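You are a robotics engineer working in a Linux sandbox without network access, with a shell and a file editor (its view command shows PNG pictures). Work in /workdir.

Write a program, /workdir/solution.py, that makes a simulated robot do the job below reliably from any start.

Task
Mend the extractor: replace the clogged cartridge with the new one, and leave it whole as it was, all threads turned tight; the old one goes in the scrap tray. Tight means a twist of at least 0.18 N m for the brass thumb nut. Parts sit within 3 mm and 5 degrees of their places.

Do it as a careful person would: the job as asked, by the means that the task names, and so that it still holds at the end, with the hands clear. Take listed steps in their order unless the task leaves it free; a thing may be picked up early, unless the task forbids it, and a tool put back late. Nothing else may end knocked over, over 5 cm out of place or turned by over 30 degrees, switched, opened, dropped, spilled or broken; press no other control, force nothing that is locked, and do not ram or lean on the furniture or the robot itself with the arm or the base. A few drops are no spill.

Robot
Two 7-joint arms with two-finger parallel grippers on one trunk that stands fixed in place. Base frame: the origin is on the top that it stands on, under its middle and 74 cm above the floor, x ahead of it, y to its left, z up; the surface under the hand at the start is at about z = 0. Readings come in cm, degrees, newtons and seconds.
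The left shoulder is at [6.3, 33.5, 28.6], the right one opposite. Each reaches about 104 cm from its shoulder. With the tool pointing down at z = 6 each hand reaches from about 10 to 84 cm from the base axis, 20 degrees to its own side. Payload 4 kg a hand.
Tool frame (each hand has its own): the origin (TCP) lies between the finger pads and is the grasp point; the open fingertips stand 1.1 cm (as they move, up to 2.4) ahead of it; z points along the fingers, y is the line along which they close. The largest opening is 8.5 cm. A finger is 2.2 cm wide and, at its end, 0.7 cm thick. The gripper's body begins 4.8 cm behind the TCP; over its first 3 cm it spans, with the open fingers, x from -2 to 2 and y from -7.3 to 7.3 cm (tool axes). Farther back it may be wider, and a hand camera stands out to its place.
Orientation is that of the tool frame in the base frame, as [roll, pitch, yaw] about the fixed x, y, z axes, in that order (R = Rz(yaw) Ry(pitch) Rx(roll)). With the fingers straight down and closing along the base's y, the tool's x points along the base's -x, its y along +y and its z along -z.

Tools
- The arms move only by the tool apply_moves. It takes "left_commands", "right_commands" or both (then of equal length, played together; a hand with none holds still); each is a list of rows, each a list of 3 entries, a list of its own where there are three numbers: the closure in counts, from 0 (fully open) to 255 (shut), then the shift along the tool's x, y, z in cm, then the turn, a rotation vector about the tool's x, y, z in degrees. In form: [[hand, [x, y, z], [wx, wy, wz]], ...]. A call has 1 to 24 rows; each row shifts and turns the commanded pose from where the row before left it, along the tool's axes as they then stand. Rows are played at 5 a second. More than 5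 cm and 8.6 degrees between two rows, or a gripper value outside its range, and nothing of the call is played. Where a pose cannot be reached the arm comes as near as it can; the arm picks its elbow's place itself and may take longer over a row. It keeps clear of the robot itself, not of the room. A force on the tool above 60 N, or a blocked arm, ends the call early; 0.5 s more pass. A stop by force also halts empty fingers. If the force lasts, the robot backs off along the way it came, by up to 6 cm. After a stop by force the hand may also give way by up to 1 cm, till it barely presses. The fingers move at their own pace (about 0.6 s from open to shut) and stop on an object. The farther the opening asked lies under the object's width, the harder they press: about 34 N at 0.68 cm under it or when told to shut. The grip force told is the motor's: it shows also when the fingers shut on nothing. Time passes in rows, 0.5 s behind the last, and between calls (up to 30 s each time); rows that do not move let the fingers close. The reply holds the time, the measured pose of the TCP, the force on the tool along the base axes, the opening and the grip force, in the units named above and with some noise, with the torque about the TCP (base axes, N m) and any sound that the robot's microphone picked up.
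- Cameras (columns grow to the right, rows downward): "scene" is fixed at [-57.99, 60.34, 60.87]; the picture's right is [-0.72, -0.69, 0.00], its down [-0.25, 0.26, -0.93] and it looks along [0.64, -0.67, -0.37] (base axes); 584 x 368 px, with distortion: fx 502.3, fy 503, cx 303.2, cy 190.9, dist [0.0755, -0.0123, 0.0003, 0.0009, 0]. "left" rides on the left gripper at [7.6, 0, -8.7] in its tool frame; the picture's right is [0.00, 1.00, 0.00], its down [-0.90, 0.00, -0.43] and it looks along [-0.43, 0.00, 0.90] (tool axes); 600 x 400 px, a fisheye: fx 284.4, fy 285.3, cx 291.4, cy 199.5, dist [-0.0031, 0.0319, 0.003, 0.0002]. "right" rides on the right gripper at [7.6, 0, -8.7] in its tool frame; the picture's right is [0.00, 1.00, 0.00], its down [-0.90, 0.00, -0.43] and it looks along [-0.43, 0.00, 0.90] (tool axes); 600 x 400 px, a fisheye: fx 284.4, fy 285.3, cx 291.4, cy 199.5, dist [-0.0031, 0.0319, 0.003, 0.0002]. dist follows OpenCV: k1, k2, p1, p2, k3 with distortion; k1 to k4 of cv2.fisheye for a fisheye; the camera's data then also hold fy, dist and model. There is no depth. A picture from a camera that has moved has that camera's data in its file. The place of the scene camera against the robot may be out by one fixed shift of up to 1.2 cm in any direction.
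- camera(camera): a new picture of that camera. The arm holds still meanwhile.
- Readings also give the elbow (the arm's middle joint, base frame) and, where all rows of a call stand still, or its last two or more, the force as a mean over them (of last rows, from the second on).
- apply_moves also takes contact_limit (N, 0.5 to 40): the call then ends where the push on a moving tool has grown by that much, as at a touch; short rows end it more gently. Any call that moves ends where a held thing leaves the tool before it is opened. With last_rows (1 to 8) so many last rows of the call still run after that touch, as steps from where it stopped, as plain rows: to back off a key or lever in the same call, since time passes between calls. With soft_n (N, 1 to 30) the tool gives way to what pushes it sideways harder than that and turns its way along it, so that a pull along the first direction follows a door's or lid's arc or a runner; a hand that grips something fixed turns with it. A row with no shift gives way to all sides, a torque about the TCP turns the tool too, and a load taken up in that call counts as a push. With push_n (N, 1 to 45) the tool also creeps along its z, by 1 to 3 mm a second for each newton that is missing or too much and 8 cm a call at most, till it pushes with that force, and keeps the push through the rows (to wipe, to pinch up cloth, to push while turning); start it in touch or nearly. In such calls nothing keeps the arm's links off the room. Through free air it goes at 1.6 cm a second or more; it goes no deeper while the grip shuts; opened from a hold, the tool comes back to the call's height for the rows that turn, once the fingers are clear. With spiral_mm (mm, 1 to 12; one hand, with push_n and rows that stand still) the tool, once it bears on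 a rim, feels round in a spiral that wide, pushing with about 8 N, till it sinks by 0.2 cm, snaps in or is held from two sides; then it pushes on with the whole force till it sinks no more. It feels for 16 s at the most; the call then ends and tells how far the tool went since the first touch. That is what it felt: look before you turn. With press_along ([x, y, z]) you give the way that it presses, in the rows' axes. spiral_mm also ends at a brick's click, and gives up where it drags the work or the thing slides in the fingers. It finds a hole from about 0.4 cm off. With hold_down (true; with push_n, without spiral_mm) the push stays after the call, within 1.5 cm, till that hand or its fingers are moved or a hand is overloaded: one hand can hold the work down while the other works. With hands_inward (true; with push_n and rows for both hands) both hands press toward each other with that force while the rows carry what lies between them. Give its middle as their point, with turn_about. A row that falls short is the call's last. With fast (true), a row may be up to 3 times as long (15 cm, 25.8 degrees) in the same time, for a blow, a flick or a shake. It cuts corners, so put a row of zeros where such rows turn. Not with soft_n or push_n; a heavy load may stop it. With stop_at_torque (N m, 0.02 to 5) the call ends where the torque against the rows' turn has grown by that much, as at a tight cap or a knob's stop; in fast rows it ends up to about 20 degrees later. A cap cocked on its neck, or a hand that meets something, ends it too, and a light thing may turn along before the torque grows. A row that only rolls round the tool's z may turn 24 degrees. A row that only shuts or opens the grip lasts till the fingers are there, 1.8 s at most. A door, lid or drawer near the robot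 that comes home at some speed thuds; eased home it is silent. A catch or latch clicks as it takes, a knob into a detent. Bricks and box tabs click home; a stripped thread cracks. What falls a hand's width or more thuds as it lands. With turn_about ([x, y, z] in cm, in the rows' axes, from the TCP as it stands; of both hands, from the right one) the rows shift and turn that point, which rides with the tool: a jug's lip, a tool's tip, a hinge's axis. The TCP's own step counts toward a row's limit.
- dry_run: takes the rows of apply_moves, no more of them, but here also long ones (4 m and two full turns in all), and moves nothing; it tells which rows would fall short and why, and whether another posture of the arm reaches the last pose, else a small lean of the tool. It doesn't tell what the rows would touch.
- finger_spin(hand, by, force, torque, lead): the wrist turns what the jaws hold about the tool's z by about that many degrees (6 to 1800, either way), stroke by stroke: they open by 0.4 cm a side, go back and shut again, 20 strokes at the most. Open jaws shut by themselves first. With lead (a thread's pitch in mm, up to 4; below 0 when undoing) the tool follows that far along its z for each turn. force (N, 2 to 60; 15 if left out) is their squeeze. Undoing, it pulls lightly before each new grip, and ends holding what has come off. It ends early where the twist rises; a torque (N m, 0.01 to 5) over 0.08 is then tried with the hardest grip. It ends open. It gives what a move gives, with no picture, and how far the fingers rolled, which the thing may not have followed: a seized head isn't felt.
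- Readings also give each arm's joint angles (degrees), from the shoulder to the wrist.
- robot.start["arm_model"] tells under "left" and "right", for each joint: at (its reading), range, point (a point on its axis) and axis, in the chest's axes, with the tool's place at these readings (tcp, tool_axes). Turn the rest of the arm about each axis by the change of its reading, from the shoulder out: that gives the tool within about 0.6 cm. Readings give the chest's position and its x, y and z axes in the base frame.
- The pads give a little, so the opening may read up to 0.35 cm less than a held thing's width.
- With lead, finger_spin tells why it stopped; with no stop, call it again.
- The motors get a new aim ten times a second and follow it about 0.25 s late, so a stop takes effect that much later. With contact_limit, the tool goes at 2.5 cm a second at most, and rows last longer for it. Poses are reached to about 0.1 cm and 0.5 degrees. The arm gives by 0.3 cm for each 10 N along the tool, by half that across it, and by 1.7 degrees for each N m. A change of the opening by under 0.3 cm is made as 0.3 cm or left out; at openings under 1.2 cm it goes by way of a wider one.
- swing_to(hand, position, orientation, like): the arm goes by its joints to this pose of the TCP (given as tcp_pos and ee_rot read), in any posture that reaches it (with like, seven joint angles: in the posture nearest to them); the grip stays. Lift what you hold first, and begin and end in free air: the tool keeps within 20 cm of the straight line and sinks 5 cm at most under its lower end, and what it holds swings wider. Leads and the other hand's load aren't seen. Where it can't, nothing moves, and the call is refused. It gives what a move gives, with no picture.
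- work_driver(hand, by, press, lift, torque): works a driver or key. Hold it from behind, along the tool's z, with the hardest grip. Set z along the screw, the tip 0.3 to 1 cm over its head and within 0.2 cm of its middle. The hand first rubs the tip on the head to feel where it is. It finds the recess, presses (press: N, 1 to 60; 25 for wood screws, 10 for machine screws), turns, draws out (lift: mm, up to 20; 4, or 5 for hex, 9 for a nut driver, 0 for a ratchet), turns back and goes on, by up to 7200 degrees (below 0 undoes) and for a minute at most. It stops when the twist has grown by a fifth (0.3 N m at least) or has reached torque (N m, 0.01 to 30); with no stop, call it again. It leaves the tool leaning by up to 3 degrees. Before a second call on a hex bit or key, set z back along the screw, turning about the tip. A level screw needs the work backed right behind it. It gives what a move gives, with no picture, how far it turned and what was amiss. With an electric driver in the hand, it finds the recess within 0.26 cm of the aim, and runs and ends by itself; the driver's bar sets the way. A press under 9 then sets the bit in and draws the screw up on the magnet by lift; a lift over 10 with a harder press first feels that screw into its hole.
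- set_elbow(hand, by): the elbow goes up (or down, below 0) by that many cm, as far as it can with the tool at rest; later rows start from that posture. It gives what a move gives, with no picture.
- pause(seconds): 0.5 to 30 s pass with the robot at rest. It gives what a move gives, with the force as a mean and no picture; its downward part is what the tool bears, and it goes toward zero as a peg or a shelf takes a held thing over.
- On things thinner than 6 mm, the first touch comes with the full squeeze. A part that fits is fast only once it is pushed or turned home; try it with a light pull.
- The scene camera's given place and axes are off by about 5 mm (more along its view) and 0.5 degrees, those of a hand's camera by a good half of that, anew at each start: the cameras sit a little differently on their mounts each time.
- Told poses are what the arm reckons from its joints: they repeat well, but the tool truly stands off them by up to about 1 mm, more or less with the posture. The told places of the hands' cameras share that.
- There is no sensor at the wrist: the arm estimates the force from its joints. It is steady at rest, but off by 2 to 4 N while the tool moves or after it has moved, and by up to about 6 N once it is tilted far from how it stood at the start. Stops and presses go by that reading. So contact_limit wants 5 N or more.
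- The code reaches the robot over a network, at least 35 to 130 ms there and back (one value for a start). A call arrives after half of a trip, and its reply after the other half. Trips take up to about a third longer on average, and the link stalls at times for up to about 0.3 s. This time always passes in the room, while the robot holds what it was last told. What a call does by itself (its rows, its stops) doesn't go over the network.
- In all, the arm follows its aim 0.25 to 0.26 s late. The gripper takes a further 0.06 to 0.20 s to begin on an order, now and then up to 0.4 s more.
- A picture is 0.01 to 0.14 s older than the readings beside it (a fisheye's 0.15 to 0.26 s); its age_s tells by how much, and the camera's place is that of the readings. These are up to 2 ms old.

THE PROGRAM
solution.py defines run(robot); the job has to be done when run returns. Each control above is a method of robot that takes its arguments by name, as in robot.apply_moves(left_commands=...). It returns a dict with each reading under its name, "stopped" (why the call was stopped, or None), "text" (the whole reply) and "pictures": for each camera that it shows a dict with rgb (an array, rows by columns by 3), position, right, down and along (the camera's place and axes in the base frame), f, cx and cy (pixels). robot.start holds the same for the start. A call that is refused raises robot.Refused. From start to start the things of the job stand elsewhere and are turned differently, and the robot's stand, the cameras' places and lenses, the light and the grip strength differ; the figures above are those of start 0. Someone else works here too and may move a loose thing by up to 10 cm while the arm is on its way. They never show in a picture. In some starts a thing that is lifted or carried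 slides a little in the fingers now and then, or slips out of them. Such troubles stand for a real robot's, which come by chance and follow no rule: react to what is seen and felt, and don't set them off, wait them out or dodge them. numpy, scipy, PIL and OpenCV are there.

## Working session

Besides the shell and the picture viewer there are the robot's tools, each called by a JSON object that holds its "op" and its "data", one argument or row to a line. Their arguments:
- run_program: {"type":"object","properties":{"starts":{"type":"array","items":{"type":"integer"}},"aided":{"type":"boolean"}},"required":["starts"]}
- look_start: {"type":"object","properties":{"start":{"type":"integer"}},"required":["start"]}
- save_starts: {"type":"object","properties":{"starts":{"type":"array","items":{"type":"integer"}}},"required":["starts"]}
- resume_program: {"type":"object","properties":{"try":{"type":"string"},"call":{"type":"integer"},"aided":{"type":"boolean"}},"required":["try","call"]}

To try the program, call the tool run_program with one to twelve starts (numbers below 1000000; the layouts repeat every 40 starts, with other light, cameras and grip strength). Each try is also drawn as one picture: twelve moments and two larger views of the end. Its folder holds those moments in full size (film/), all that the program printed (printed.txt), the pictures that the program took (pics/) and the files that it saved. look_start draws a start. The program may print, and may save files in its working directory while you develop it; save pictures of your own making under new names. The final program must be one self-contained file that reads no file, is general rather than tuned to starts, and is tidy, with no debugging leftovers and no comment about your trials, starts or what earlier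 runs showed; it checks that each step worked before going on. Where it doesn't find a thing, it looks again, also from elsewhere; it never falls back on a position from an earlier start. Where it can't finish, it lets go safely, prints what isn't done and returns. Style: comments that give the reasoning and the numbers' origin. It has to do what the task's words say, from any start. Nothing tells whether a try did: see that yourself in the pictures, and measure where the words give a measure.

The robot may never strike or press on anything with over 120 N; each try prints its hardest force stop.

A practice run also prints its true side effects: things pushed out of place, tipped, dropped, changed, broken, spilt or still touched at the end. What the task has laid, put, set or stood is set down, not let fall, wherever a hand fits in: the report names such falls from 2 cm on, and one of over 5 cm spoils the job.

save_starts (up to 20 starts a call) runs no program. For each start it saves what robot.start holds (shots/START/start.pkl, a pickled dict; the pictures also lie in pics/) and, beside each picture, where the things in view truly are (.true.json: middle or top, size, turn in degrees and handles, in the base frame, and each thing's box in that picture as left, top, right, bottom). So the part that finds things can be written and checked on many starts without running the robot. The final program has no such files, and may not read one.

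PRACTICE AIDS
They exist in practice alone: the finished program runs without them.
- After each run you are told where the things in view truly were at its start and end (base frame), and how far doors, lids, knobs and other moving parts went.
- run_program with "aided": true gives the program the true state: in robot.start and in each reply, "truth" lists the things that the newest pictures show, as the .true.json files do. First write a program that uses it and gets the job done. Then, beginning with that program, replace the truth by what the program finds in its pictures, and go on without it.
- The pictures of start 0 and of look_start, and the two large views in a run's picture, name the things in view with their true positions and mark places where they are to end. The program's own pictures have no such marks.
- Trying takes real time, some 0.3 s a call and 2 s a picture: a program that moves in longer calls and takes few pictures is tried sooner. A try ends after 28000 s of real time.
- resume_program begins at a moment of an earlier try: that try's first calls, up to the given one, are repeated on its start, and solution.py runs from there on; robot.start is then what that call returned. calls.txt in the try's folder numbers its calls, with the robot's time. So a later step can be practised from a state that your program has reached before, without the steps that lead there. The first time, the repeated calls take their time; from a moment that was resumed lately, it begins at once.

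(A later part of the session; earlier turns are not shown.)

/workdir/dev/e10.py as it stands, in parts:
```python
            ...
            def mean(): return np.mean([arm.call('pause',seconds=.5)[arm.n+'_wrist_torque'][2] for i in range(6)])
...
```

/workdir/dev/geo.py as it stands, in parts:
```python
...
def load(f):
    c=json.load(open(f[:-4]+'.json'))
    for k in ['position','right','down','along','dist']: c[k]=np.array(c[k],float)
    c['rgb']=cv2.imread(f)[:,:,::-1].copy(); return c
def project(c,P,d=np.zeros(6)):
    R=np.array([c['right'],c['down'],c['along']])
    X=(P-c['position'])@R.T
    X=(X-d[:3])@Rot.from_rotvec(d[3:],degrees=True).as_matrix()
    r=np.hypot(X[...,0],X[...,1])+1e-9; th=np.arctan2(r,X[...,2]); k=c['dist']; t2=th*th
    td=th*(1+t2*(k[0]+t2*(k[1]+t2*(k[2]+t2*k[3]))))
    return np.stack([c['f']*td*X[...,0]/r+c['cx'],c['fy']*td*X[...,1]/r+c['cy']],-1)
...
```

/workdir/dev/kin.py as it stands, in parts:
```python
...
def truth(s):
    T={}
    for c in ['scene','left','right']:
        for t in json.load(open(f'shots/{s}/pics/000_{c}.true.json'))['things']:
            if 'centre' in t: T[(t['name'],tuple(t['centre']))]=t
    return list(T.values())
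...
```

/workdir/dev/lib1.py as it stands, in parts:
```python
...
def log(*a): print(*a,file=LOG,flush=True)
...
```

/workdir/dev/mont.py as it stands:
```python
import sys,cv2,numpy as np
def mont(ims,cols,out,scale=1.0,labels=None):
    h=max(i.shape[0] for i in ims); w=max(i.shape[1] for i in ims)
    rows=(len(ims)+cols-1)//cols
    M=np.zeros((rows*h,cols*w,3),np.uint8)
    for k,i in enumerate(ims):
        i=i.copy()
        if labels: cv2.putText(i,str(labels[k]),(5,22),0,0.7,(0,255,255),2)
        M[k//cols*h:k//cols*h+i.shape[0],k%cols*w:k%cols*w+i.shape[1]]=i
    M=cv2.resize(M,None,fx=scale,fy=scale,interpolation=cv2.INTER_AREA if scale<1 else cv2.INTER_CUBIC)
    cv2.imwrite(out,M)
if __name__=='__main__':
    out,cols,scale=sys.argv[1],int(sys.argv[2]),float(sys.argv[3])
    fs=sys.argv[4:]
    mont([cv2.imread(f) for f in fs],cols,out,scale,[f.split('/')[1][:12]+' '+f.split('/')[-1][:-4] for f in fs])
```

View /workdir/dev/m1.png

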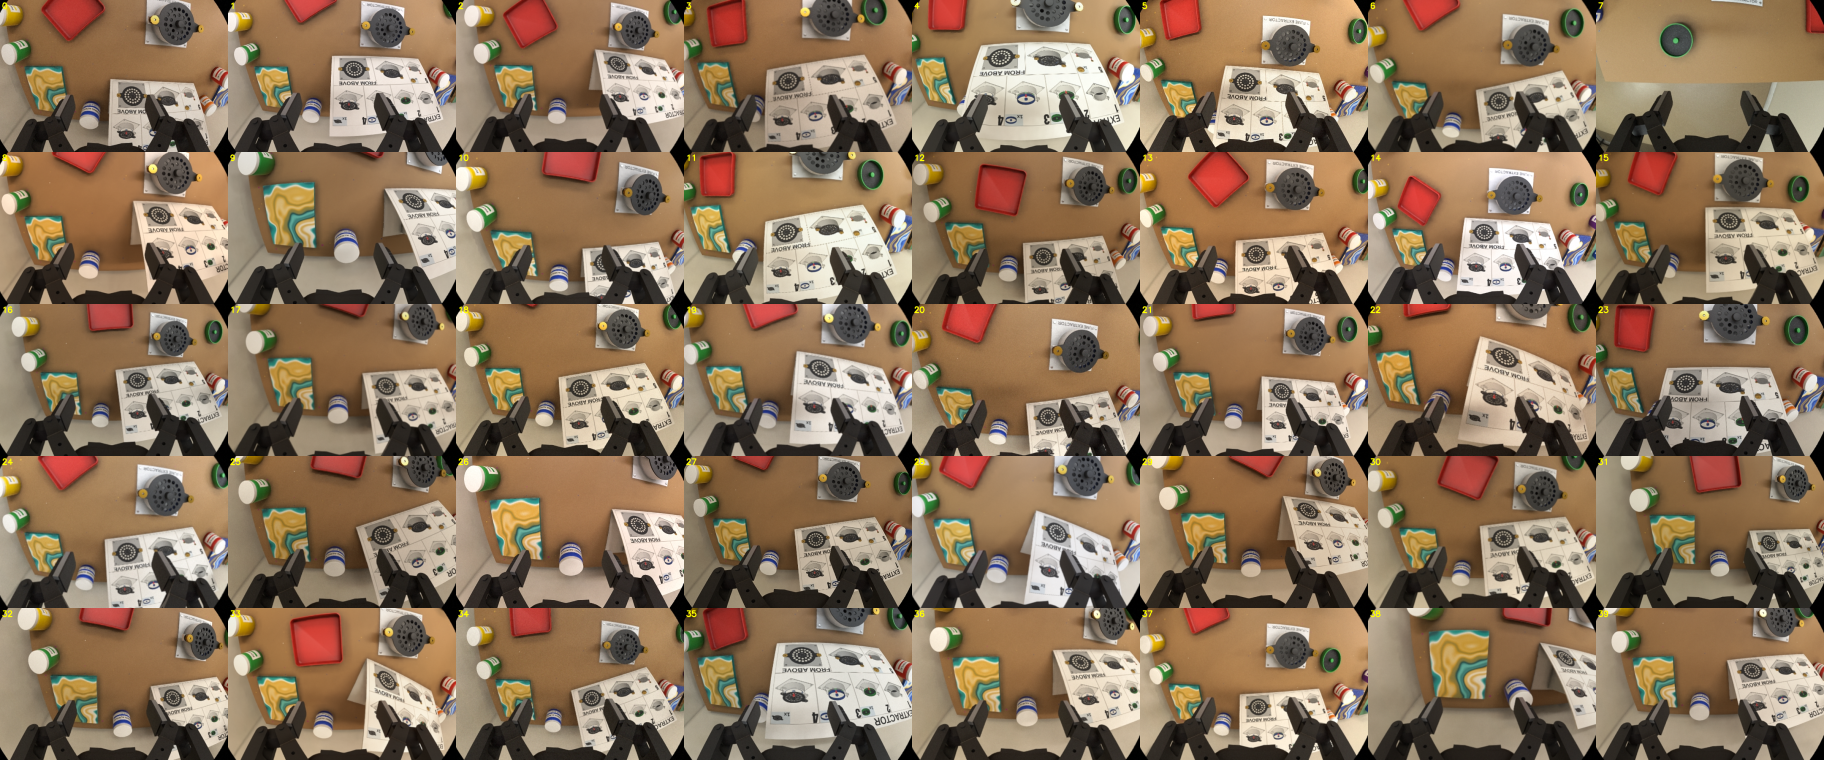

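```bash
cd /workdir && ls runs/009_start0/pics | head -12; cat > dev/c2.py <<'EOF'
import sys,glob; sys.path.insert(0,'dev')
from geo import *; from kin import truth
def feats(c):
    I=cv2.GaussianBlur(c['rgb'].astype(np.float32),(0,0),0.8)+6
    a=np.log(I[...,0]/I[...,1]); b=np.log(I[...,2]/I[...,1]); l=np.log(I.mean(2))
    m=(a>.12)&(a<.45)&(b<-.22)&(b>-.65)&(l>4)
    H,xa,xb=np.histogram2d(a[m],b[m],[np.arange(0,1,.02),np.arange(-1.2,0,.02)]); i,j=np.unravel_index(cv2.GaussianBlur(H,(0,0),1).argmax(),H.shape)
    k=(abs(a-xa[i]-.01)<.05)&(abs(b-xb[j]-.01)<.08)
    return np.dstack([a-np.median(a[k]),b-np.median(b[k]),l-np.median(l[k])])
def ring(c,r,z,n=12): t=np.arange(n)*2*np.pi/n; return np.c_[c[0]+r*np.cos(t),c[1]+r*np.sin(t),0*t+z]
S={}
def add(k,c,F,P):
    uv=project(c,np.array(P,float)).round().astype(int); ok=(uv[:,0]>30)&(uv[:,0]<570)&(uv[:,1]>5)&(uv[:,1]<230)
    S.setdefault(k,[]).extend(F[uv[ok,1],uv[ok,0]])
for s in range(40):
    T=truth(s)
    c=load(f'shots/{s}/pics/000_right.png'); F=feats(c)
    for t in T:
        p=t['centre']
        if 'grille' in t['name']:
            add('grille',c,F,ring(p,6.3,6.2)); add('plate',c,F,[[p[0]+7.3,p[1]+y,.4] for y in(-6.5,6.5)])
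            add('table',c,F,[[p[0]+x,p[1]+y,0] for x in (-5,0,5,10) for y in(-13,)])
        if 'nut' in t['name']: add('nut',c,F,ring(p,.75,7.7,6))
        if 'tray' in t['name']: add('tray',c,F,ring(p,4,.4))
        if 'new' in t['name']: add('green',c,F,[[p[0],p[1],3]]); add('bed',c,F,ring(p,3,1.2))
R='runs/009_start0/pics/%d_right.png'
for f,ctr,z0 in [(130,(30,-25),3.4),(132,(30,-25),3.4),(135,(30,-25),3.4)]:
    c=load(R%f); F=feats(c); add('felt',c,F,ring(ctr,3,z0+.5)); add('blue',c,F,np.r_[ring(ctr,.4,z0+2.2),ring(ctr,5.8,z0+2.2)])
for f,ctr,z0 in [(151,(30,-25),.4),(153,(30,-25),.4),(156,(30,-25),.4),(169,(25.4,-60.1),.4)]:
    c=load(R%f); F=cv2.GaussianBlur(feats(c),(0,0),1.5); add('oldbed',c,F,ring(ctr,3,z0+1.2)); add('brown',c,F,np.r_[ring(ctr,.4,z0+3)])
for f in ['runs/009_start0/pics/108_right.png']: pass
for k,v in S.items():
    v=np.array(v); print('%7s %4d'%(k,len(v)),' | '.join(' '.join('%5.2f'%x for x in np.percentile(v[:,i],[3,20,50,80,97])) for i in range(3)))
v=np.array(S['nut']); print(v[v[:,1]>-.2][::4].round(2).tolist())
EOF
python3 dev/c2.py; python3 dev/mont.py dev/m1.png 3 1.0 $(ls runs/013_start26/pics/*left.png | tail -2) $(ls runs/014_start17/pics/*right.png | sed -n '2p;12p;14p') $(ls runs/014_start4/pics/*left.png | sed -n '13p')
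```

```text
096_right.json
096_right.png
108_right.json
108_right.png
115_right.json
115_right.png
118_right.json
118_right.png
120_right.json
120_right.png
128_right.json
128_right.png
  green   12 -0.99 -0.84 -0.74 -0.69 -0.60 | -0.19 -0.15 -0.05  0.02  0.08 | -0.31 -0.07  0.05  0.12  0.20
    bed  195 -0.74 -0.30 -0.27 -0.25 -0.23 | -0.03  0.33  0.37  0.39  0.40 | -0.65 -0.54 -0.41 -0.33 -0.13
 grille  387 -0.28 -0.27 -0.26 -0.25 -0.21 |  0.32  0.37  0.39  0.40  0.41 | -0.58 -0.45 -0.35 -0.25 -0.12
  plate   77 -0.28 -0.27 -0.26 -0.24 -0.22 |  0.33  0.35  0.37  0.39  0.40 | -0.56 -0.07  0.32  0.54  0.66
  table  135 -0.06 -0.04 -0.02 -0.01  0.00 |  0.00  0.02  0.06  0.08  0.11 | -0.04  0.02  0.06  0.12  0.20
    nut  381 -0.29 -0.16 -0.05 -0.01  0.04 | -0.70 -0.61 -0.46 -0.17  0.26 | -0.29 -0.08  0.16  0.45  0.69
   tray  220  0.54  0.65  0.79  0.91  0.96 |  0.21  0.24  0.31  0.34  0.36 | -0.24 -0.15 -0.01  0.07  0.12
   felt   29 -0.31 -0.31 -0.28 -0.26 -0.25 |  0.38  0.39  0.40  0.41  0.42 |  0.47  0.57  0.70  0.73  0.74
   blue   45 -0.75 -0.73 -0.61 -0.51 -0.33 |  0.56  0.85  0.90  1.00  1.02 | -0.35  0.00  0.08  0.23  0.31
 oldbed   41 -0.17 -0.15 -0.14 -0.13 -0.12 |  0.06  0.08  0.12  0.14  0.20 | -0.60 -0.30 -0.15 -0.04  0.02
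  brown   36 -0.08 -0.07 -0.01  0.01  0.01 | -0.05 -0.03 -0.01  0.09  0.14 | -0.07 -0.06 -0.03  0.14  0.19
[[-0.05999999865889549, -0.1899999976158142, 0.3499999940395355], [-0.20000000298023224, 0.0, 0.5600000023841858], [-0.15000000596046448, -0.019999999552965164, 0.0], [-0.23000000417232513, 0.20999999344348907, 0.5699999928474426], [-0.2199999988079071, 0.20999999344348907, 0.5699999928474426], [-0.019999999552965164, -0.14000000059604645, 0.009999999776482582], [-0.05999999865889549, -0.019999999552965164, 0.30000001192092896], [-0.36000001430511475, -0.11999999731779099, 0.6399999856948853], [-0.18000000715255737, -0.20000000298023224, 0.6100000143051147], [-0.23000000417232513, -0.1899999976158142, 0.6299999952316284], [-0.23000000417232513, -0.07999999821186066, 0.5600000023841858], [-0.2199999988079071, 0.11999999731779099, 0.4399999976158142], [-0.27000001072883606, 0.10000000149011612, 0.6800000071525574], [-0.27000001072883606, -0.009999999776482582, 0.6100000143051147], [-0.28999999165534973, 0.05999999865889549, 0.7900000214576721], [-0.28999999165534973, 0.27000001072883606, 0.8500000238418579], [-0.10999999940395355, -0.17000000178813934, 0.4399999976158142], [-0.27000001072883606, 0.03999999910593033, 0.6299999952316284], [-0.28999999165534973, 0.15000000596046448, 0.6600000262260437], [-0.28999999165534973, 0.2800000011920929, 0.699999988079071], [-0.03999999910593033, -0.09000000357627869, 0.17000000178813934], [-0.27000001072883606, 0.28999999165534973, 0.6800000071525574]]
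```

View /workdir/dev/m1.png

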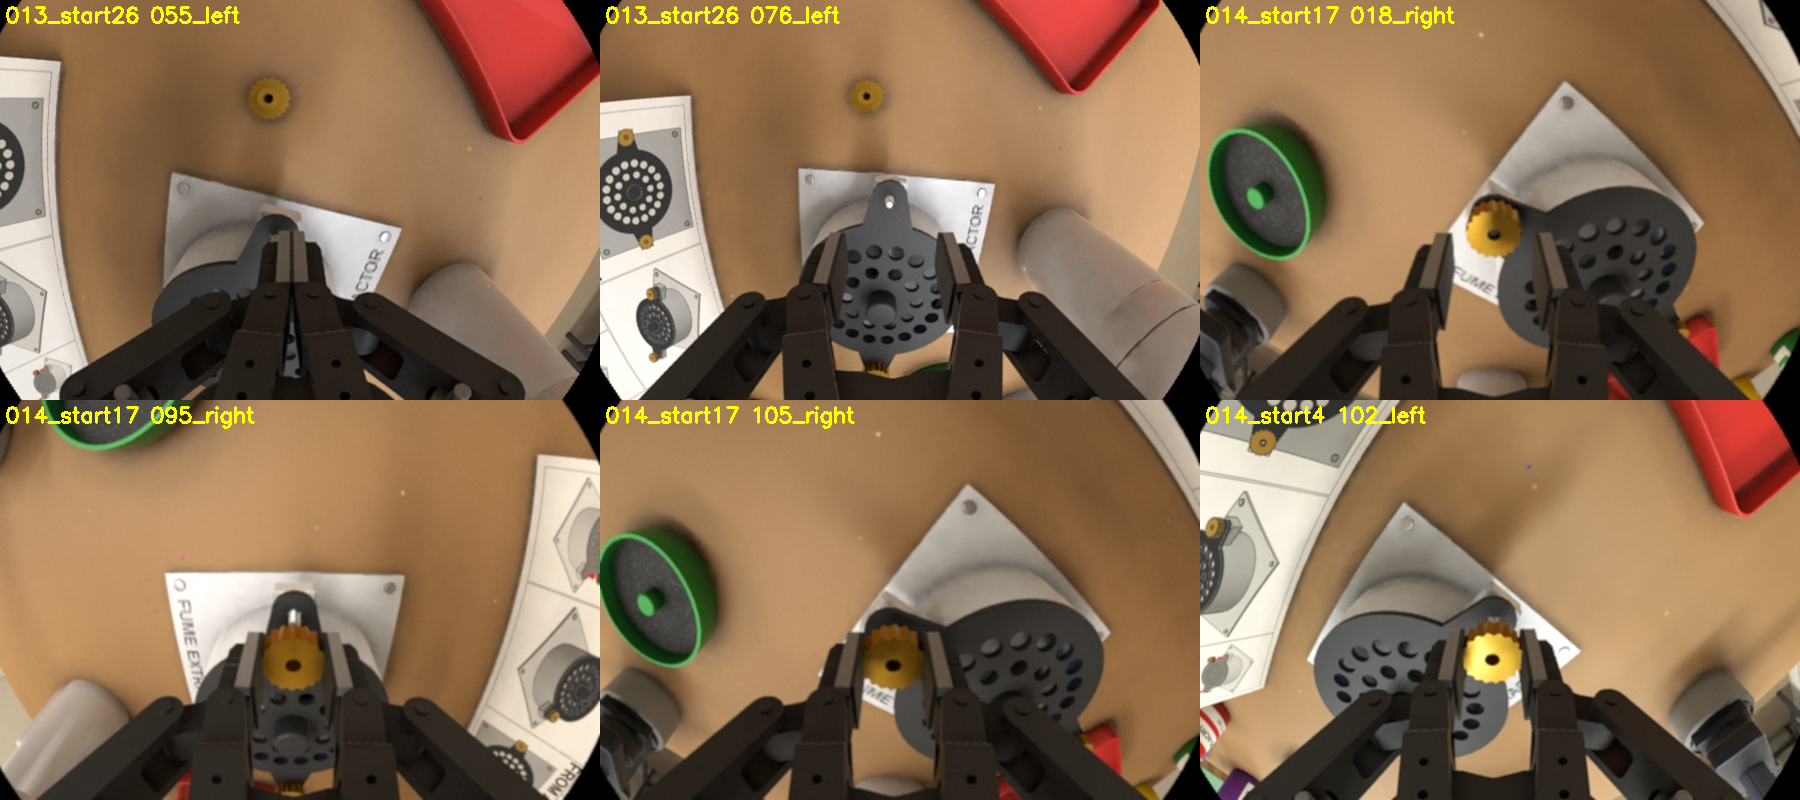

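```bash
mkdir -p /workdir/dev/src && cd /workdir && cat > dev/src/a_geometry.py <<'EOF'
"""Replace the clogged cartridge of the fume extractor.

The job: undo the two thumb nuts, lift off the grille and the prefilter, put the old
cartridge in the scrap tray, put the new one in, and build everything up again.

Things are found in the hands' pictures: a colour template gives the rough pose and a
fit of the outline the exact one. Every part is looked at before it is gripped, while it
is held and after it has been set down, and what went amiss is done again from there.

Units are cm, degrees, newtons and N m. A pose is a 4 x 4 matrix. A part's frame has its
origin in the middle of its foot and z up its axis. A hand's frame is the tool frame
turned over, so that z is up when the fingers point down; its x points to the camera.
"""
import itertools

import cv2
import numpy as np
from scipy import ndimage
from scipy.spatial.transform import Rotation


class Mishap(Exception):
    """A step went wrong in a way that a fresh look and another go may put right."""


class GiveUp(Exception):
    """The job can't be finished."""


# ---------------------------------------------------------------------------- geometry

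def wrap(angle):
    return (angle + 180) % 360 - 180


def ramp(x, zero, one):
    """A soft threshold: 0 at `zero`, 1 at `one`."""
    return np.clip((x - zero) / (one - zero), 0, 1)


def pose(place=(0, 0, 0), yaw=0.0, lean=0.0, side=0.0):
    matrix = np.eye(4)
    matrix[:3, :3] = Rotation.from_euler('ZYX', [yaw, lean, side], degrees=True).as_matrix()
    matrix[:3, 3] = place
    return matrix


def angles(matrix):
    """The yaw, lean and side of pose()."""
    return Rotation.from_matrix(matrix[:3, :3]).as_euler('ZYX', degrees=True)


def tilt(matrix):
    return np.degrees(np.arccos(np.clip(matrix[2, 2], -1, 1)))


def lifted(matrix, height):
    return pose((0, 0, height)) @ matrix


def apart(a, b):
    """The distance between two poses as seen from above."""
    return np.linalg.norm(a[:2, 3] - b[:2, 3])


def placed(matrices, points):
    """Points of a frame in the base frame, for one pose or a stack of poses."""
    return points @ np.swapaxes(matrices[..., :3, :3], -1, -2) + matrices[..., None, :3, 3]


def nudges(steps):
    """The poses for one or many steps of three shifts and a rotation vector."""
    steps = np.asarray(steps, float)
    matrices = np.zeros(steps.shape[:-1] + (4, 4))
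    matrices[..., :3, :3] = Rotation.from_rotvec(steps[..., 3:], degrees=True).as_matrix()
    matrices[..., :3, 3] = steps[..., :3]
    matrices[..., 3, 3] = 1
    return matrices


def ring(radius, z, count=12, x=0.0, y=0.0):
    turn = (np.arange(count) + 0.5) * 2 * np.pi / count
    return np.c_[x + radius * np.cos(turn), y + radius * np.sin(turn), np.full(count, z)]


def mirrored(*points):
    """The points with their mirror images in x and in y."""
    return np.unique([(i * x, j * y, z) for x, y, z in points
                      for i in (1, -1) for j in (1, -1)], axis=0).astype(float)


EOF
cat > dev/src/b_shapes.py <<'EOF'
# ------------------------------------------------------------------------------ shapes
# All sizes are measured on the extractor itself. Its frame stands on the table under the
# middle of the housing, with x along the line of the studs.

STUD_X = 9.2            # the studs' distance from the middle
STUD_TOP = 7.4
THREAD_TOP = 6.85       # a nut slides down the plain tip until its foot is here
PITCH = 0.1
HOUSING_RADIUS = 7.2
HOUSING_TOP = 5.7
PLATE_TOP = 0.4
TRAY_FLOOR = 0.4

COLOURS = ('table', 'black', 'white', 'green', 'blue', 'red', 'brass', 'olive')


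class Wall:
    """An upright face between two heights: points on its outline and their normals,
    which point away from the side that has more of the `contrast`."""

    def __init__(self, points, normals, low, high, contrast):
        self.points, self.normals = np.asarray(points, float), np.asarray(normals, float)
        self.low, self.high, self.contrast = low, high, contrast


def round_wall(radius, low, high, contrast, count, x=0.0, inward=False, keep=None):
    points, normals = ring(radius, 0, count, x), ring(-1 if inward else 1, 0, count)
    chosen = keep(points) if keep else slice(None)
    return Wall(points[chosen], normals[chosen], low, high, contrast)


def flat_wall(start, end, low, high, contrast, count):
    """Seen from above, the solid lies to the left of the way from start to end."""
    along = np.subtract(end, start)
    points = start + np.outer((np.arange(count) + 1) / (count + 1), along)
    normal = np.r_[along[1], -along[0], 0] / np.linalg.norm(along)
    return Wall(np.c_[points, np.zeros(count)], np.tile(normal, (count, 1)), low, high, contrast)


def box_walls(corners, low, high, contrast, count):
    return [flat_wall(a, b, low, high, contrast, count)
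            for a, b in zip(corners, corners[1:] + corners[:1])]


def grille_walls(foot):
    low, high = foot, foot + 0.5
    walls = [round_wall(7.2, low, high, 'black', 90, keep=lambda p: abs(p[:, 1]) > 2.3)]
    for end in (1, -1):
        root, tip = np.array([7.0, 1.85]) * end, np.array([9.5, 1.26]) * end
        walls += [round_wall(1.3, low, high, 'black', 24, x=end * STUD_X,
                             keep=lambda p: abs(p[:, 0]) > 9.5),
                  flat_wall(tip, root, low, high, 'black', 7),
                  flat_wall(root * (1, -1), tip * (1, -1), low, high, 'black', 7)]
    return walls


class Shape:
    """How a thing looks and how much room it takes.

    patches: (points, colour, weight); a weight below 0 says that the colour is not there.
    solids:  upright cylinders (x, y, radius, top) that contain the thing.
    period:  the turn about z after which it looks the same; 0 for a round thing.
    hold, width: how high over its foot the pads take it, and how thick it is there.
    """

    def __init__(self, patches, walls, solids, period=0, hold=None, width=None):
        self.points = np.vstack([points for points, _, _ in patches])
        self.colours = np.concatenate([[COLOURS.index(colour)] * len(points)
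                                       for points, colour, _ in patches])
        weights = np.concatenate([[weight / len(points)] * len(points)
                                  for points, _, weight in patches])
        self.weights = weights / np.abs(weights).sum()
        self.walls, self.solids, self.period = walls, solids, period
        self.hold, self.width = hold, width
        self.radius = max(np.hypot(x, y) + radius for x, y, radius, _ in solids)
        self.underside = np.vstack([ring(share * radius, 0, 16, x, y)
                                    for x, y, radius, _ in solids for share in (0.5, 1)])


def dish(colour, filling, bed, top):
    """A round dish, 12 across with a wall of 0.3, and a knob of 2 in the middle of its bed."""
    patches = [(np.vstack([ring(r, bed) for r in (2.6, 4.2)]), filling, 1),
               (ring(0.5, top, 6), colour, 1),
               (ring(5.85, top, 24), colour, 1),
               (ring(4.2, bed), colour, -0.5),
               (ring(8.2, top), colour, -0.5)]
    walls = [round_wall(6.0, 0, top, colour, 72),
             round_wall(5.7, bed, top, colour, 72, inward=True),
             round_wall(1.0, bed, top, colour, 16)]
    # The fingertips reach 0.6 past the point that they hold and stay 0.35 over the bed.
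    return Shape(patches, walls, [(0, 0, 6.0, top)], hold=bed + 0.95, width=2.0)


NEW_CARTRIDGE = dish('green', 'black', bed=1.2, top=3.0)
PREFILTER = dish('blue', 'white', bed=0.5, top=2.2)
# The old cartridge's frame has the table's brown, so its bed has to give it away.
OLD_CARTRIDGE = Shape(
    [(np.vstack([ring(r, 1.2, 16) for r in (2.4, 3.5, 4.5)]), 'olive', 2),
     (ring(0.5, 3.0, 6), 'olive', -1), (ring(6.0, 3.0, 24), 'olive', -1)],
    [round_wall(5.7, 1.2, 3.0, 'brown', 72, inward=True), round_wall(1.0, 1.2, 3.0, 'brown', 16)],
    NEW_CARTRIDGE.solids, hold=NEW_CARTRIDGE.hold, width=2.0)
GRILLE = Shape(
    [(np.vstack([ring(6.4, 0.5, 20), ring(0.6, 2.3, 4)]), 'black', 2),
     (mirrored((7.8, 0.9, 0.5), (8.5, 0.7, 0.5), (10.0, 0, 0.5)), 'black', 1.5),
     (mirrored((1.5, 8.0, 0.5), (4.3, 6.9, 0.5), (6.6, 4.8, 0.5), (8.4, 2.7, 0.5),
               (10.0, 2.0, 0.5), (11.3, 0, 0.5)), 'black', -2)],
    grille_walls(0), [(0, 0, 7.2, 2.3), (8.7, 0, 1.8, 0.5), (-8.7, 0, 1.8, 0.5)],
    period=180, hold=1.45, width=2.6)
NUT = Shape(
    [(ring(0.65, 1.5, 8), 'brass', 1), (ring(1.1, 1.5), 'brass', 1.5),
     (ring(1.15, 0.2), 'brass', 0.5), (ring(2.0, 0.75, 16), 'brass', -2.5)],
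    [round_wall(1.3, 0, 1.5, 'brass', 32), round_wall(0.3, 1.5, 1.5, 'light', 10, inward=True)],
    [(0, 0, 1.35, 1.5)], hold=0.85, width=2.6)
# A nut that stands on its rim, with its axis along x.
NUT_ON_RIM = Shape(
    [(mirrored((0.45, 0, 2.6), (0.45, 0.6, 2.4), (0.45, 1.1, 1.6), (0, 0, 2.7)), 'brass', 1),
     (mirrored((1.4, 0, 1.35), (1.3, 0.7, 1.35), (1.1, 1.4, 1.35), (0, 2.0, 1.35)), 'brass', -1)],
    [], [(0, 0, 1.5, 2.7)], period=180)
TRAY = Shape(
    [(mirrored((7.3, 0, 1), (7.3, 3.8, 1), (7.3, 7.3, 1), (3.8, 7.3, 1), (0, 7.3, 1)), 'red', 2),
     (mirrored((10.8, 0, 1.5), (10.8, 5, 1.5), (5, 10.8, 1.5), (0, 10.8, 1.5)), 'red', -1)],
    box_walls([(8.5, -8.5), (8.5, 8.5), (-8.5, 8.5), (-8.5, -8.5)], 0, 3.0, 'red', 14),
    [(0, 0, 9.0, 3.0)] + [(x, y, 3.5, 3.0) for x, y, _ in mirrored((5.7, 5.7, 0))], period=90)

# The base plate is longer on the side that bears the lettering.
PLATE_WALLS = box_walls([(9.5, -10.0), (9.5, 8.5), (-9.5, 8.5), (-9.5, -10.0)],
                        0, PLATE_TOP, 'white', 26)
PLATE_PATCHES = [
    (np.array([(x, y, PLATE_TOP) for x in (-8, -4, 0, 4, 8) for y in (-9.4, 7.6)]), 'white', 1),
    (np.array([(x, y, PLATE_TOP) for x in (-8, -4, 0, 4, 8) for y in (-11, 9.3)]), 'table', 1)]
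HOUSING_SOLIDS = [(0, 0, HOUSING_RADIUS, HOUSING_TOP), (8.8, 0, 1.8, STUD_TOP),
                  (-8.8, 0, 1.8, STUD_TOP), (0, -0.7, 10.0, PLATE_TOP)] + \
                 [(x, y - 0.7, 4.0, PLATE_TOP) for x, y, _ in mirrored((6.5, 6.3, 0))]
OPEN_EXTRACTOR = Shape(PLATE_PATCHES, PLATE_WALLS, HOUSING_SOLIDS, period=360)
WHOLE_EXTRACTOR = Shape(
    PLATE_PATCHES + [(ring(6.4, 6.2, 20), 'black', 2), (ring(9.0, 6.2), 'black', -1),
                     (mirrored((8.5, 0.6, 7.7), (9.9, 0.6, 7.7)), 'brass', 1.5)],
    PLATE_WALLS + grille_walls(HOUSING_TOP)[:1], HOUSING_SOLIDS, period=360)


EOF
cat > dev/src/c_vision.py <<'EOF'
# ------------------------------------------------------------------------------ vision

def colour_maps(rgb):
    """How much each pixel looks like each of COLOURS (0 to 1), and the table's own colour.

    Light and colour cast vary, so a pixel is judged against the table, the commonest
    brown of the picture, by the logarithms of red/green, blue/green and brightness.
    On that scale grey lies at (-0.26, 0.38), green at (-0.75, -0.05), blue at (-0.6, 0.9),
    red at (0.8, 0.3), brass at (-0.05, -0.5) and the clogged bed at (-0.14, 0.12).
    """
    smooth = cv2.GaussianBlur(rgb, (0, 0), 0.7) + 6     # + 6 calms the grain of dark pixels
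    logs = np.log(np.dstack([smooth[..., 0] / smooth[..., 1], smooth[..., 2] / smooth[..., 1],
                             smooth.mean(2)]))
    red, blue, light = logs.reshape(-1, 3).T
    counts, reds, blues = np.histogram2d(red[light > 4], blue[light > 4],
                                         [np.arange(0.14, 0.46, 0.02), np.arange(-0.66, -0.24, 0.02)])
    i, j = np.unravel_index(ndimage.gaussian_filter(counts, 1).argmax(), counts.shape)
    on_table = (abs(red - reds[i]) < 0.06) & (abs(blue - blues[j]) < 0.09) & (light > 4)
    if not on_table.any():
        on_table = light >= np.median(light)
    logs -= np.median(logs.reshape(-1, 3)[on_table], axis=0)
    red, blue, light = np.moveaxis(logs, 2, 0)
    grey = ramp(blue, 0.15, 0.28) * ramp(blue, 0.65, 0.52) * ramp(abs(red + 0.27), 0.22, 0.1)
    # Brass that mirrors a lamp turns pale, but stays yellower than white.
    gleam = ramp(light, 0.4, 0.55) * ramp(red + blue, 0.07, 0)
    wide_red, wide_blue, wide_light = np.moveaxis(cv2.GaussianBlur(logs, (0, 0), 1.5), 2, 0)
    maps = {
        'table': (ramp(abs(blue + 1.4 * red), 0.22, 0.12) * ramp(red, -0.15, -0.09)
                  * ramp(red, 0.28, 0.18) * ramp(light, 0.6, 0.45)),
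        'black': grey * ramp(light, 0.1, -0.1),
        'white': grey * ramp(light, -0.2, 0.05),
        'green': ramp(red, -0.36, -0.52) * ramp(blue, 0.45, 0.3),
        'blue': ramp(blue, 0.52, 0.7),
        'red': ramp(red, 0.3, 0.5),
        'brass': np.maximum(ramp(red + blue, -0.12, -0.28) * ramp(red, -0.48, -0.38), gleam),
        'olive': (ramp(abs(wide_red + 0.145), 0.085, 0.05) * ramp(abs(wide_blue - 0.1), 0.2, 0.12)
                  * ramp(wide_light, 0.3, 0.15))}
    return np.array([maps[name] for name in COLOURS]), np.median(rgb.reshape(-1, 3)[on_table], axis=0)


class View:
    """One picture of a hand's fisheye camera."""

    def __init__(self, picture, hand):
        self.hand = hand
        self.told = np.eye(4)
        self.told[:3] = np.array([picture[key] for key in ('right', 'down', 'along', 'position')]).T
        self.focal = np.array([picture['f'], picture['fy']])
        self.centre = np.array([picture['cx'], picture['cy']])
        self.distortion = np.r_[np.asarray(picture['dist'])[::-1], 1]
        self.rgb = np.asarray(picture['rgb'], np.float32)
        self.clear = self._clear_pixels(hand.opening)
        maps, self.table = colour_maps(self.rgb)
        self.votes = (2 * maps - 1) * self.clear    # from -1 to 1; hidden pixels abstain

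    def _clear_pixels(self, opening):
        """The pixels inside the lens's circle that the gripper doesn't cover."""
        rows, columns = self.rgb.shape[:2]
        clear = np.zeros((rows, columns), np.uint8)
        cv2.circle(clear, tuple(int(c) for c in self.centre), int(1.08 * self.focal[0]), 1, -1)
        # The fingers swing on arcs: as they open, their tips draw back from 2.4 to 1.1.
        gap, tip = opening / 2, 2.4 - 1.3 * (opening / 8.5) ** 2.5
        pad = [(x, y, z) for x in (-1.2, 1.2) for y in (gap - 0.1, gap + 0.9)
               for z in (tip + 0.1, tip - 3.9)]
        link = [(x, y, z) for x in (-1.5, 1.9) for y, z in (
            (gap + 0.2, tip - 3.5), (gap + 2.4, tip - 3.9), (7.4, -7.0), (0.3, -8.0))]
        body = mirrored((2.2, 4.0, -6.3), (3.8, 4.0, -9.0))
        from_tool = np.array([[0, 1, 0], [-0.903, 0, -0.43], [-0.43, 0, 0.903]])
        for points, side in itertools.product((pad, link, body), (1, -1)):
            pixels = self._pixels((np.multiply(points, (1, side, 1)) - (7.6, 0, -8.7)) @ from_tool.T)
            cv2.fillConvexPoly(clear, cv2.convexHull(pixels.astype(np.int32)), 0)
        clear[[0, -1]] = clear[:, [0, -1]] = 0
        return cv2.erode(clear, np.ones((7, 7), np.uint8)).astype(np.float32)

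    def _pixels(self, points):
        radial = np.hypot(points[..., 0], points[..., 1]) + 1e-9
        angle = np.arctan2(radial, points[..., 2])
        bent = angle * np.polyval(self.distortion, angle * angle)
        return points[..., :2] * (bent / radial)[..., None] * self.focal + self.centre

    @property
    def camera(self):
        return self.told @ self.hand.mount

    def project(self, points, camera=None):
        camera = self.camera if camera is None else camera
        return self._pixels((points - camera[:3, 3]) @ camera[:3, :3])

    def lookup(self, points):
        """The rows and columns of the pixels that show the points."""
        pixels = np.clip(self.project(points) + 0.5, 0, np.array(self.clear.shape[::-1]) - 1)
        return pixels[..., 1].astype(int), pixels[..., 0].astype(int)

    def contrast(self, name):
        """A picture in which things of that colour are brighter than what is round them."""
        red, green, blue = np.moveaxis(self.rgb, 2, 0)
        light = self.rgb.mean(2)
        if name == 'brass':
            return np.maximum(green * self.table[2] / self.table[1] - blue, 0.5 * green - 0.75 * self.table[1])
        return {'black': -light, 'light': light, 'white': blue, 'green': green - (red + blue) / 2,
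                'blue': blue - red, 'red': red - green, 'brown': red - 1.2 * green}[name]

    def hidden(self, points, things):
        """Which points lie behind one of the things, given as (shape, pose)."""
        eye = self.camera[:3, 3]
        behind = np.zeros(points.shape[:-1], bool)
        for shape, where in things:
            for x, y, radius, top in shape.solids:
                for height in np.linspace(0, top, 1 + int(np.ceil(top / 1.5))):
                    middle = placed(where, np.array([[x, y, height]]))[0]
                    share = (middle[2] - points[..., 2]) / (eye[2] - points[..., 2])
                    crossing = points + share[..., None] * (eye - points)
                    behind |= (share > 0.004) & (np.linalg.norm(crossing - middle, axis=-1) < radius + 0.25)
        return behind


def match(shape, views, poses):
    """How well the shape's colours fit at each pose, from -1 to 1. Only the two best
    views count, since something may stand in the way of the others."""
    scores = []
    for batch in np.array_split(poses, 1 + len(poses) // 4000):
        points = placed(batch, shape.points)
        each = [view.votes[(shape.colours,) + view.lookup(points)] @ shape.weights for view in views]
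        scores.append(np.sort(each, axis=0)[-2:].mean(0))
    return np.concatenate(scores)


def climb(shape, views, start, spread, frame=None):
    """The pose round `start` whose colours match best, and its match (cross-entropy search).

    spread: how far to look in each of the six directions of nudges(), about `frame`.
    """
    frame = start if frame is None else frame
    rest = np.linalg.inv(frame) @ start
    spread = np.asarray(spread, float)
    random = np.random.default_rng(0)
    mean, steps = np.zeros(6), random.normal(size=(600, 6)) * spread
    for _ in range(9):
        # A slight pull toward the start settles what the colours leave open.
        doubt = 0.003 * ((steps / (spread + 1e-9)) ** 2).sum(1)
        scores = match(shape, views, frame @ nudges(steps) @ rest) - doubt
        best = steps[np.argsort(scores)[-30:]]
        mean = best.mean(0)
        steps = mean + random.normal(size=(300, 30)) @ (best - mean) * 1.3 / np.sqrt(30)
    found = frame @ nudges(mean) @ rest
    return found, match(shape, views, found[None])[0]


def sweep(shape, views, low, high, z=0.0, count=5):
    """Search a rectangle of the table for the shape lying level at height z.

    Returns up to `count` different finds as (pose, match), the best first.
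    """
    step = np.clip(shape.radius / 6, 0.5, 1.5)
    yaws = np.arange(0, shape.period or 1, 15 if shape.period > 90 else 22.5)
    places = np.mgrid[low[0]:high[0]:step, low[1]:high[1]:step].reshape(2, -1).T
    steps = np.zeros((len(places), len(yaws), 6))
    steps[..., :2], steps[..., 2], steps[..., 5] = places[:, None], z, yaws
    poses = nudges(steps.reshape(-1, 6))
    scores = match(shape, views, poses)
    finds = []
    while len(finds) < count and scores.max() > -1:
        start = poses[scores.argmax()]
        scores[np.linalg.norm(poses[:, :2, 3] - start[:2, 3], axis=1) < shape.radius * 0.7] = -1
        finds.append(climb(shape, views, start, (step, step, 0, 0, 0, 8 if shape.period else 0)))
    return sorted(finds, key=lambda find: -find[1])


def find_edges(shape, view, where, reach, things):
    """Look for the shape's outlines up to `reach` pixels from where they should be.

    Returns the outline points that are in sight (in the shape's frame), the pixel found
    for each, the outline's normal there, and whether an edge was found at all.
    """
    eye = placed(np.linalg.inv(where), view.camera[None, :3, 3])[0]
    offsets = np.arange(-reach - 1, reach + 1.01, 0.25)
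    found = []
    for wall in shape.walls:
        # Where the camera sees the face of a wall, its colour ends at the foot, else at the top.
        facing = ((eye - wall.points) * wall.normals).sum(1) > 0
        local = wall.points + np.outer(np.where(facing, wall.low, wall.high), (0, 0, 1))
        points = placed(where, local)
        pixels = view.project(points)
        along = view.project(placed(where, local + 0.01 * np.cross(wall.normals, (0, 0, 1)))) - pixels
        along /= np.linalg.norm(along, axis=1, keepdims=True)
        across = along[:, ::-1] * (1, -1)
        outward = view.project(placed(where, local + 0.01 * wall.normals)) - pixels
        across *= np.sign((across * outward).sum(1))[:, None]
        lines = pixels[:, None] + offsets[:, None] * across[:, None]

        def read(image, shift=0):
            spots = (lines + shift * along[:, None]).astype(np.float32)
            return cv2.remap(image, spots[..., 0], spots[..., 1], cv2.INTER_LINEAR)

        image = view.contrast(wall.contrast)
        profile = np.mean([read(image, shift) for shift in (-1, 0, 1)], axis=0)
        fall = -ndimage.gaussian_filter1d(profile, 3, axis=1, order=1, mode='nearest') * 4
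        peak = (fall * np.exp(-0.5 * (offsets / (1.2 * reach)) ** 2))[:, 4:-4].argmax(1) + 4
        index = np.arange(len(peak))
        for _ in range(3):      # from the weighted maximum up to the true one
            peak = np.clip(peak + np.sign(fall[index, peak + 1] - fall[index, peak - 1]).astype(int)
                           * (np.maximum(fall[index, peak + 1], fall[index, peak - 1]) > fall[index, peak]),
                           1, len(offsets) - 2)
        before, top, after = (fall[index, peak + k] for k in (-1, 0, 1))
        shift = offsets[peak] + 0.125 * np.clip((after - before) / (2 * top - before - after + 1e-6), -1, 1)
        in_sight = (read(view.clear).min(1) > 0.5) & ~view.hidden(points, things)
        # Grain makes slopes of about 1 grey level a pixel.
        found.append([values[in_sight] for values in (
            local, pixels + shift[:, None] * across, across, (top > 2.0) & (abs(shift) < reach))])
    return [np.concatenate(values) for values in zip(*found)]


def fit(shape, views, start, spread, frame=None, things=(), calibrate=False):
    """Fit the shape's outlines to the edges in the views.

    spread: how far the pose may be from `start`, as in climb(); 0 keeps a direction fixed.
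    things: what may hide a part of the outlines.
    With calibrate, the way the camera sits on its mount is fitted too and kept.
    Returns the pose and the share of the outline in sight that lies on an edge.
    """
    frame = start if frame is None else frame
    rest = np.linalg.inv(frame) @ start
    hand = views[0].hand
    # The told place of a hand's camera is off by about 0.3 cm and 0.3 degrees.
    spread = np.r_[spread, np.full(6, 0.3 if calibrate else 0)]
    free = np.flatnonzero(spread)
    state = np.zeros(12)

    def misses(state, edges):
        where = frame @ nudges(state[:6]) @ rest
        return np.concatenate([
            ((view.project(placed(where, local), view.told @ nudges(state[6:]) if calibrate else None)
              - pixels) * across).sum(1) for view, (local, pixels, across, _) in zip(views, edges)])

    for reach in ((12, 8) if calibrate else ()) + (6, 4, 3, 2, 2):
        edges = [find_edges(shape, view, frame @ nudges(state[:6]) @ rest, reach, things) for view in views]
        seen = np.concatenate([edge[3] for edge in edges])
        if seen.sum() < 8:
            return start, 0.0
        for _ in range(3):
            miss = misses(state, edges)
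            slopes = np.array([(misses(state + 1e-3 * np.eye(12)[k], edges) - miss) / 1e-3 for k in free]).T
            # Robust weights. Neighbouring points err alike, so each counts as good to 1 pixel only.
            weights = seen / (1 + (miss / (0.25 * reach)) ** 2) ** 2
            prior = spread[free] ** -2.0
            state[free] -= np.linalg.solve(slopes.T * weights @ slopes + np.diag(prior),
                                           slopes.T @ (weights * miss) + prior * state[free])
        if calibrate:
            hand.mount = nudges(state[6:])
    return frame @ nudges(state[:6]) @ rest, np.mean(seen & (abs(misses(state, edges)) < 1))


EOF
cat > dev/vt.py <<'EOF'
# offline helpers
import sys,glob,json,pickle,time,os; sys.path.insert(0,'dev')
exec(''.join(open(f).read() for f in sorted(glob.glob('dev/src/[abc]_*.py'))))
from mont import mont
np.set_printoptions(suppress=True,precision=2,linewidth=200)
class H:
    def __init__(s,opening=8.5): s.opening=opening; s.mount=np.eye(4)
def pic(f):
    c=json.load(open(f[:-4]+'.json')); c['rgb']=cv2.imread(f)[:,:,::-1].copy(); return c
def V(f,hand,opening=None):
    if opening is not None: hand.opening=opening
    return View(pic(f),hand)
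def show(T): return np.r_[T[:3,3],angles(T)]
def overlay(view,items,things=(),scale=2,reach=3):
    im=view.rgb[:,:,::-1].astype(np.uint8).copy(); 
    im=cv2.resize(im,None,fx=scale,fy=scale,interpolation=cv2.INTER_CUBIC)
    cs,_=cv2.findContours(view.clear.astype(np.uint8),cv2.RETR_LIST,cv2.CHAIN_APPROX_NONE)
    cv2.drawContours(im,[c*scale for c in cs],-1,(255,255,0),1)
    for shape,T in items:
        if not shape.walls:
            for p in view.project(placed(T,shape.points)): cv2.circle(im,tuple(((p+.5)*scale).astype(int).tolist()),1,(255,0,255),-1)
            continue
        loc,px,ac,ok=find_edges(shape,view,T,reach,things); pr=view.project(placed(T,loc))
        for p,q,a,o in zip(pr,px,ac,ok):
            d=((q-p)*a).sum(); P=tuple(((p+.5)*scale).astype(int).tolist())
            cv2.circle(im,P,1,(0,255,0) if o and abs(d)<1 else (0,0,255),-1)
            if o: cv2.line(im,P,tuple(((p+.5+a*d*8)*scale).astype(int).tolist()),(255,0,255),1)
    return im
EOF
cat > dev/t1.py <<'EOF'
exec(open('dev/vt.py').read())
h=H()
vs=[V('runs/009_start0/pics/120_right.png',h,2.55),V('runs/009_start0/pics/130_right.png',h,4.17),V('runs/012_start3/pics/012_left.png',h,8.5),V('runs/013_start26/pics/055_left.png',h,0),V('runs/009_start0/pics/169_right.png',h,4.17),V('runs/014_start4/pics/102_left.png',h,2.5)]
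pal=np.array([[90,130,170],[40,40,40],[255,255,255],[0,200,0],[255,0,0],[0,0,255],[0,220,255],[0,120,120]])
ims=[overlay(v,[],scale=1) for v in vs]
for v in vs:
    k=v.votes.argmax(0); im=pal[k].astype(np.uint8); im[v.votes.max(0)<=0]=(255,0,255); im[v.clear==0]=(90,90,90); ims.append(im)
mont(ims,3,'dev/m1.png')
EOF
python3 dev/t1.py
```

```text
(no output)
```

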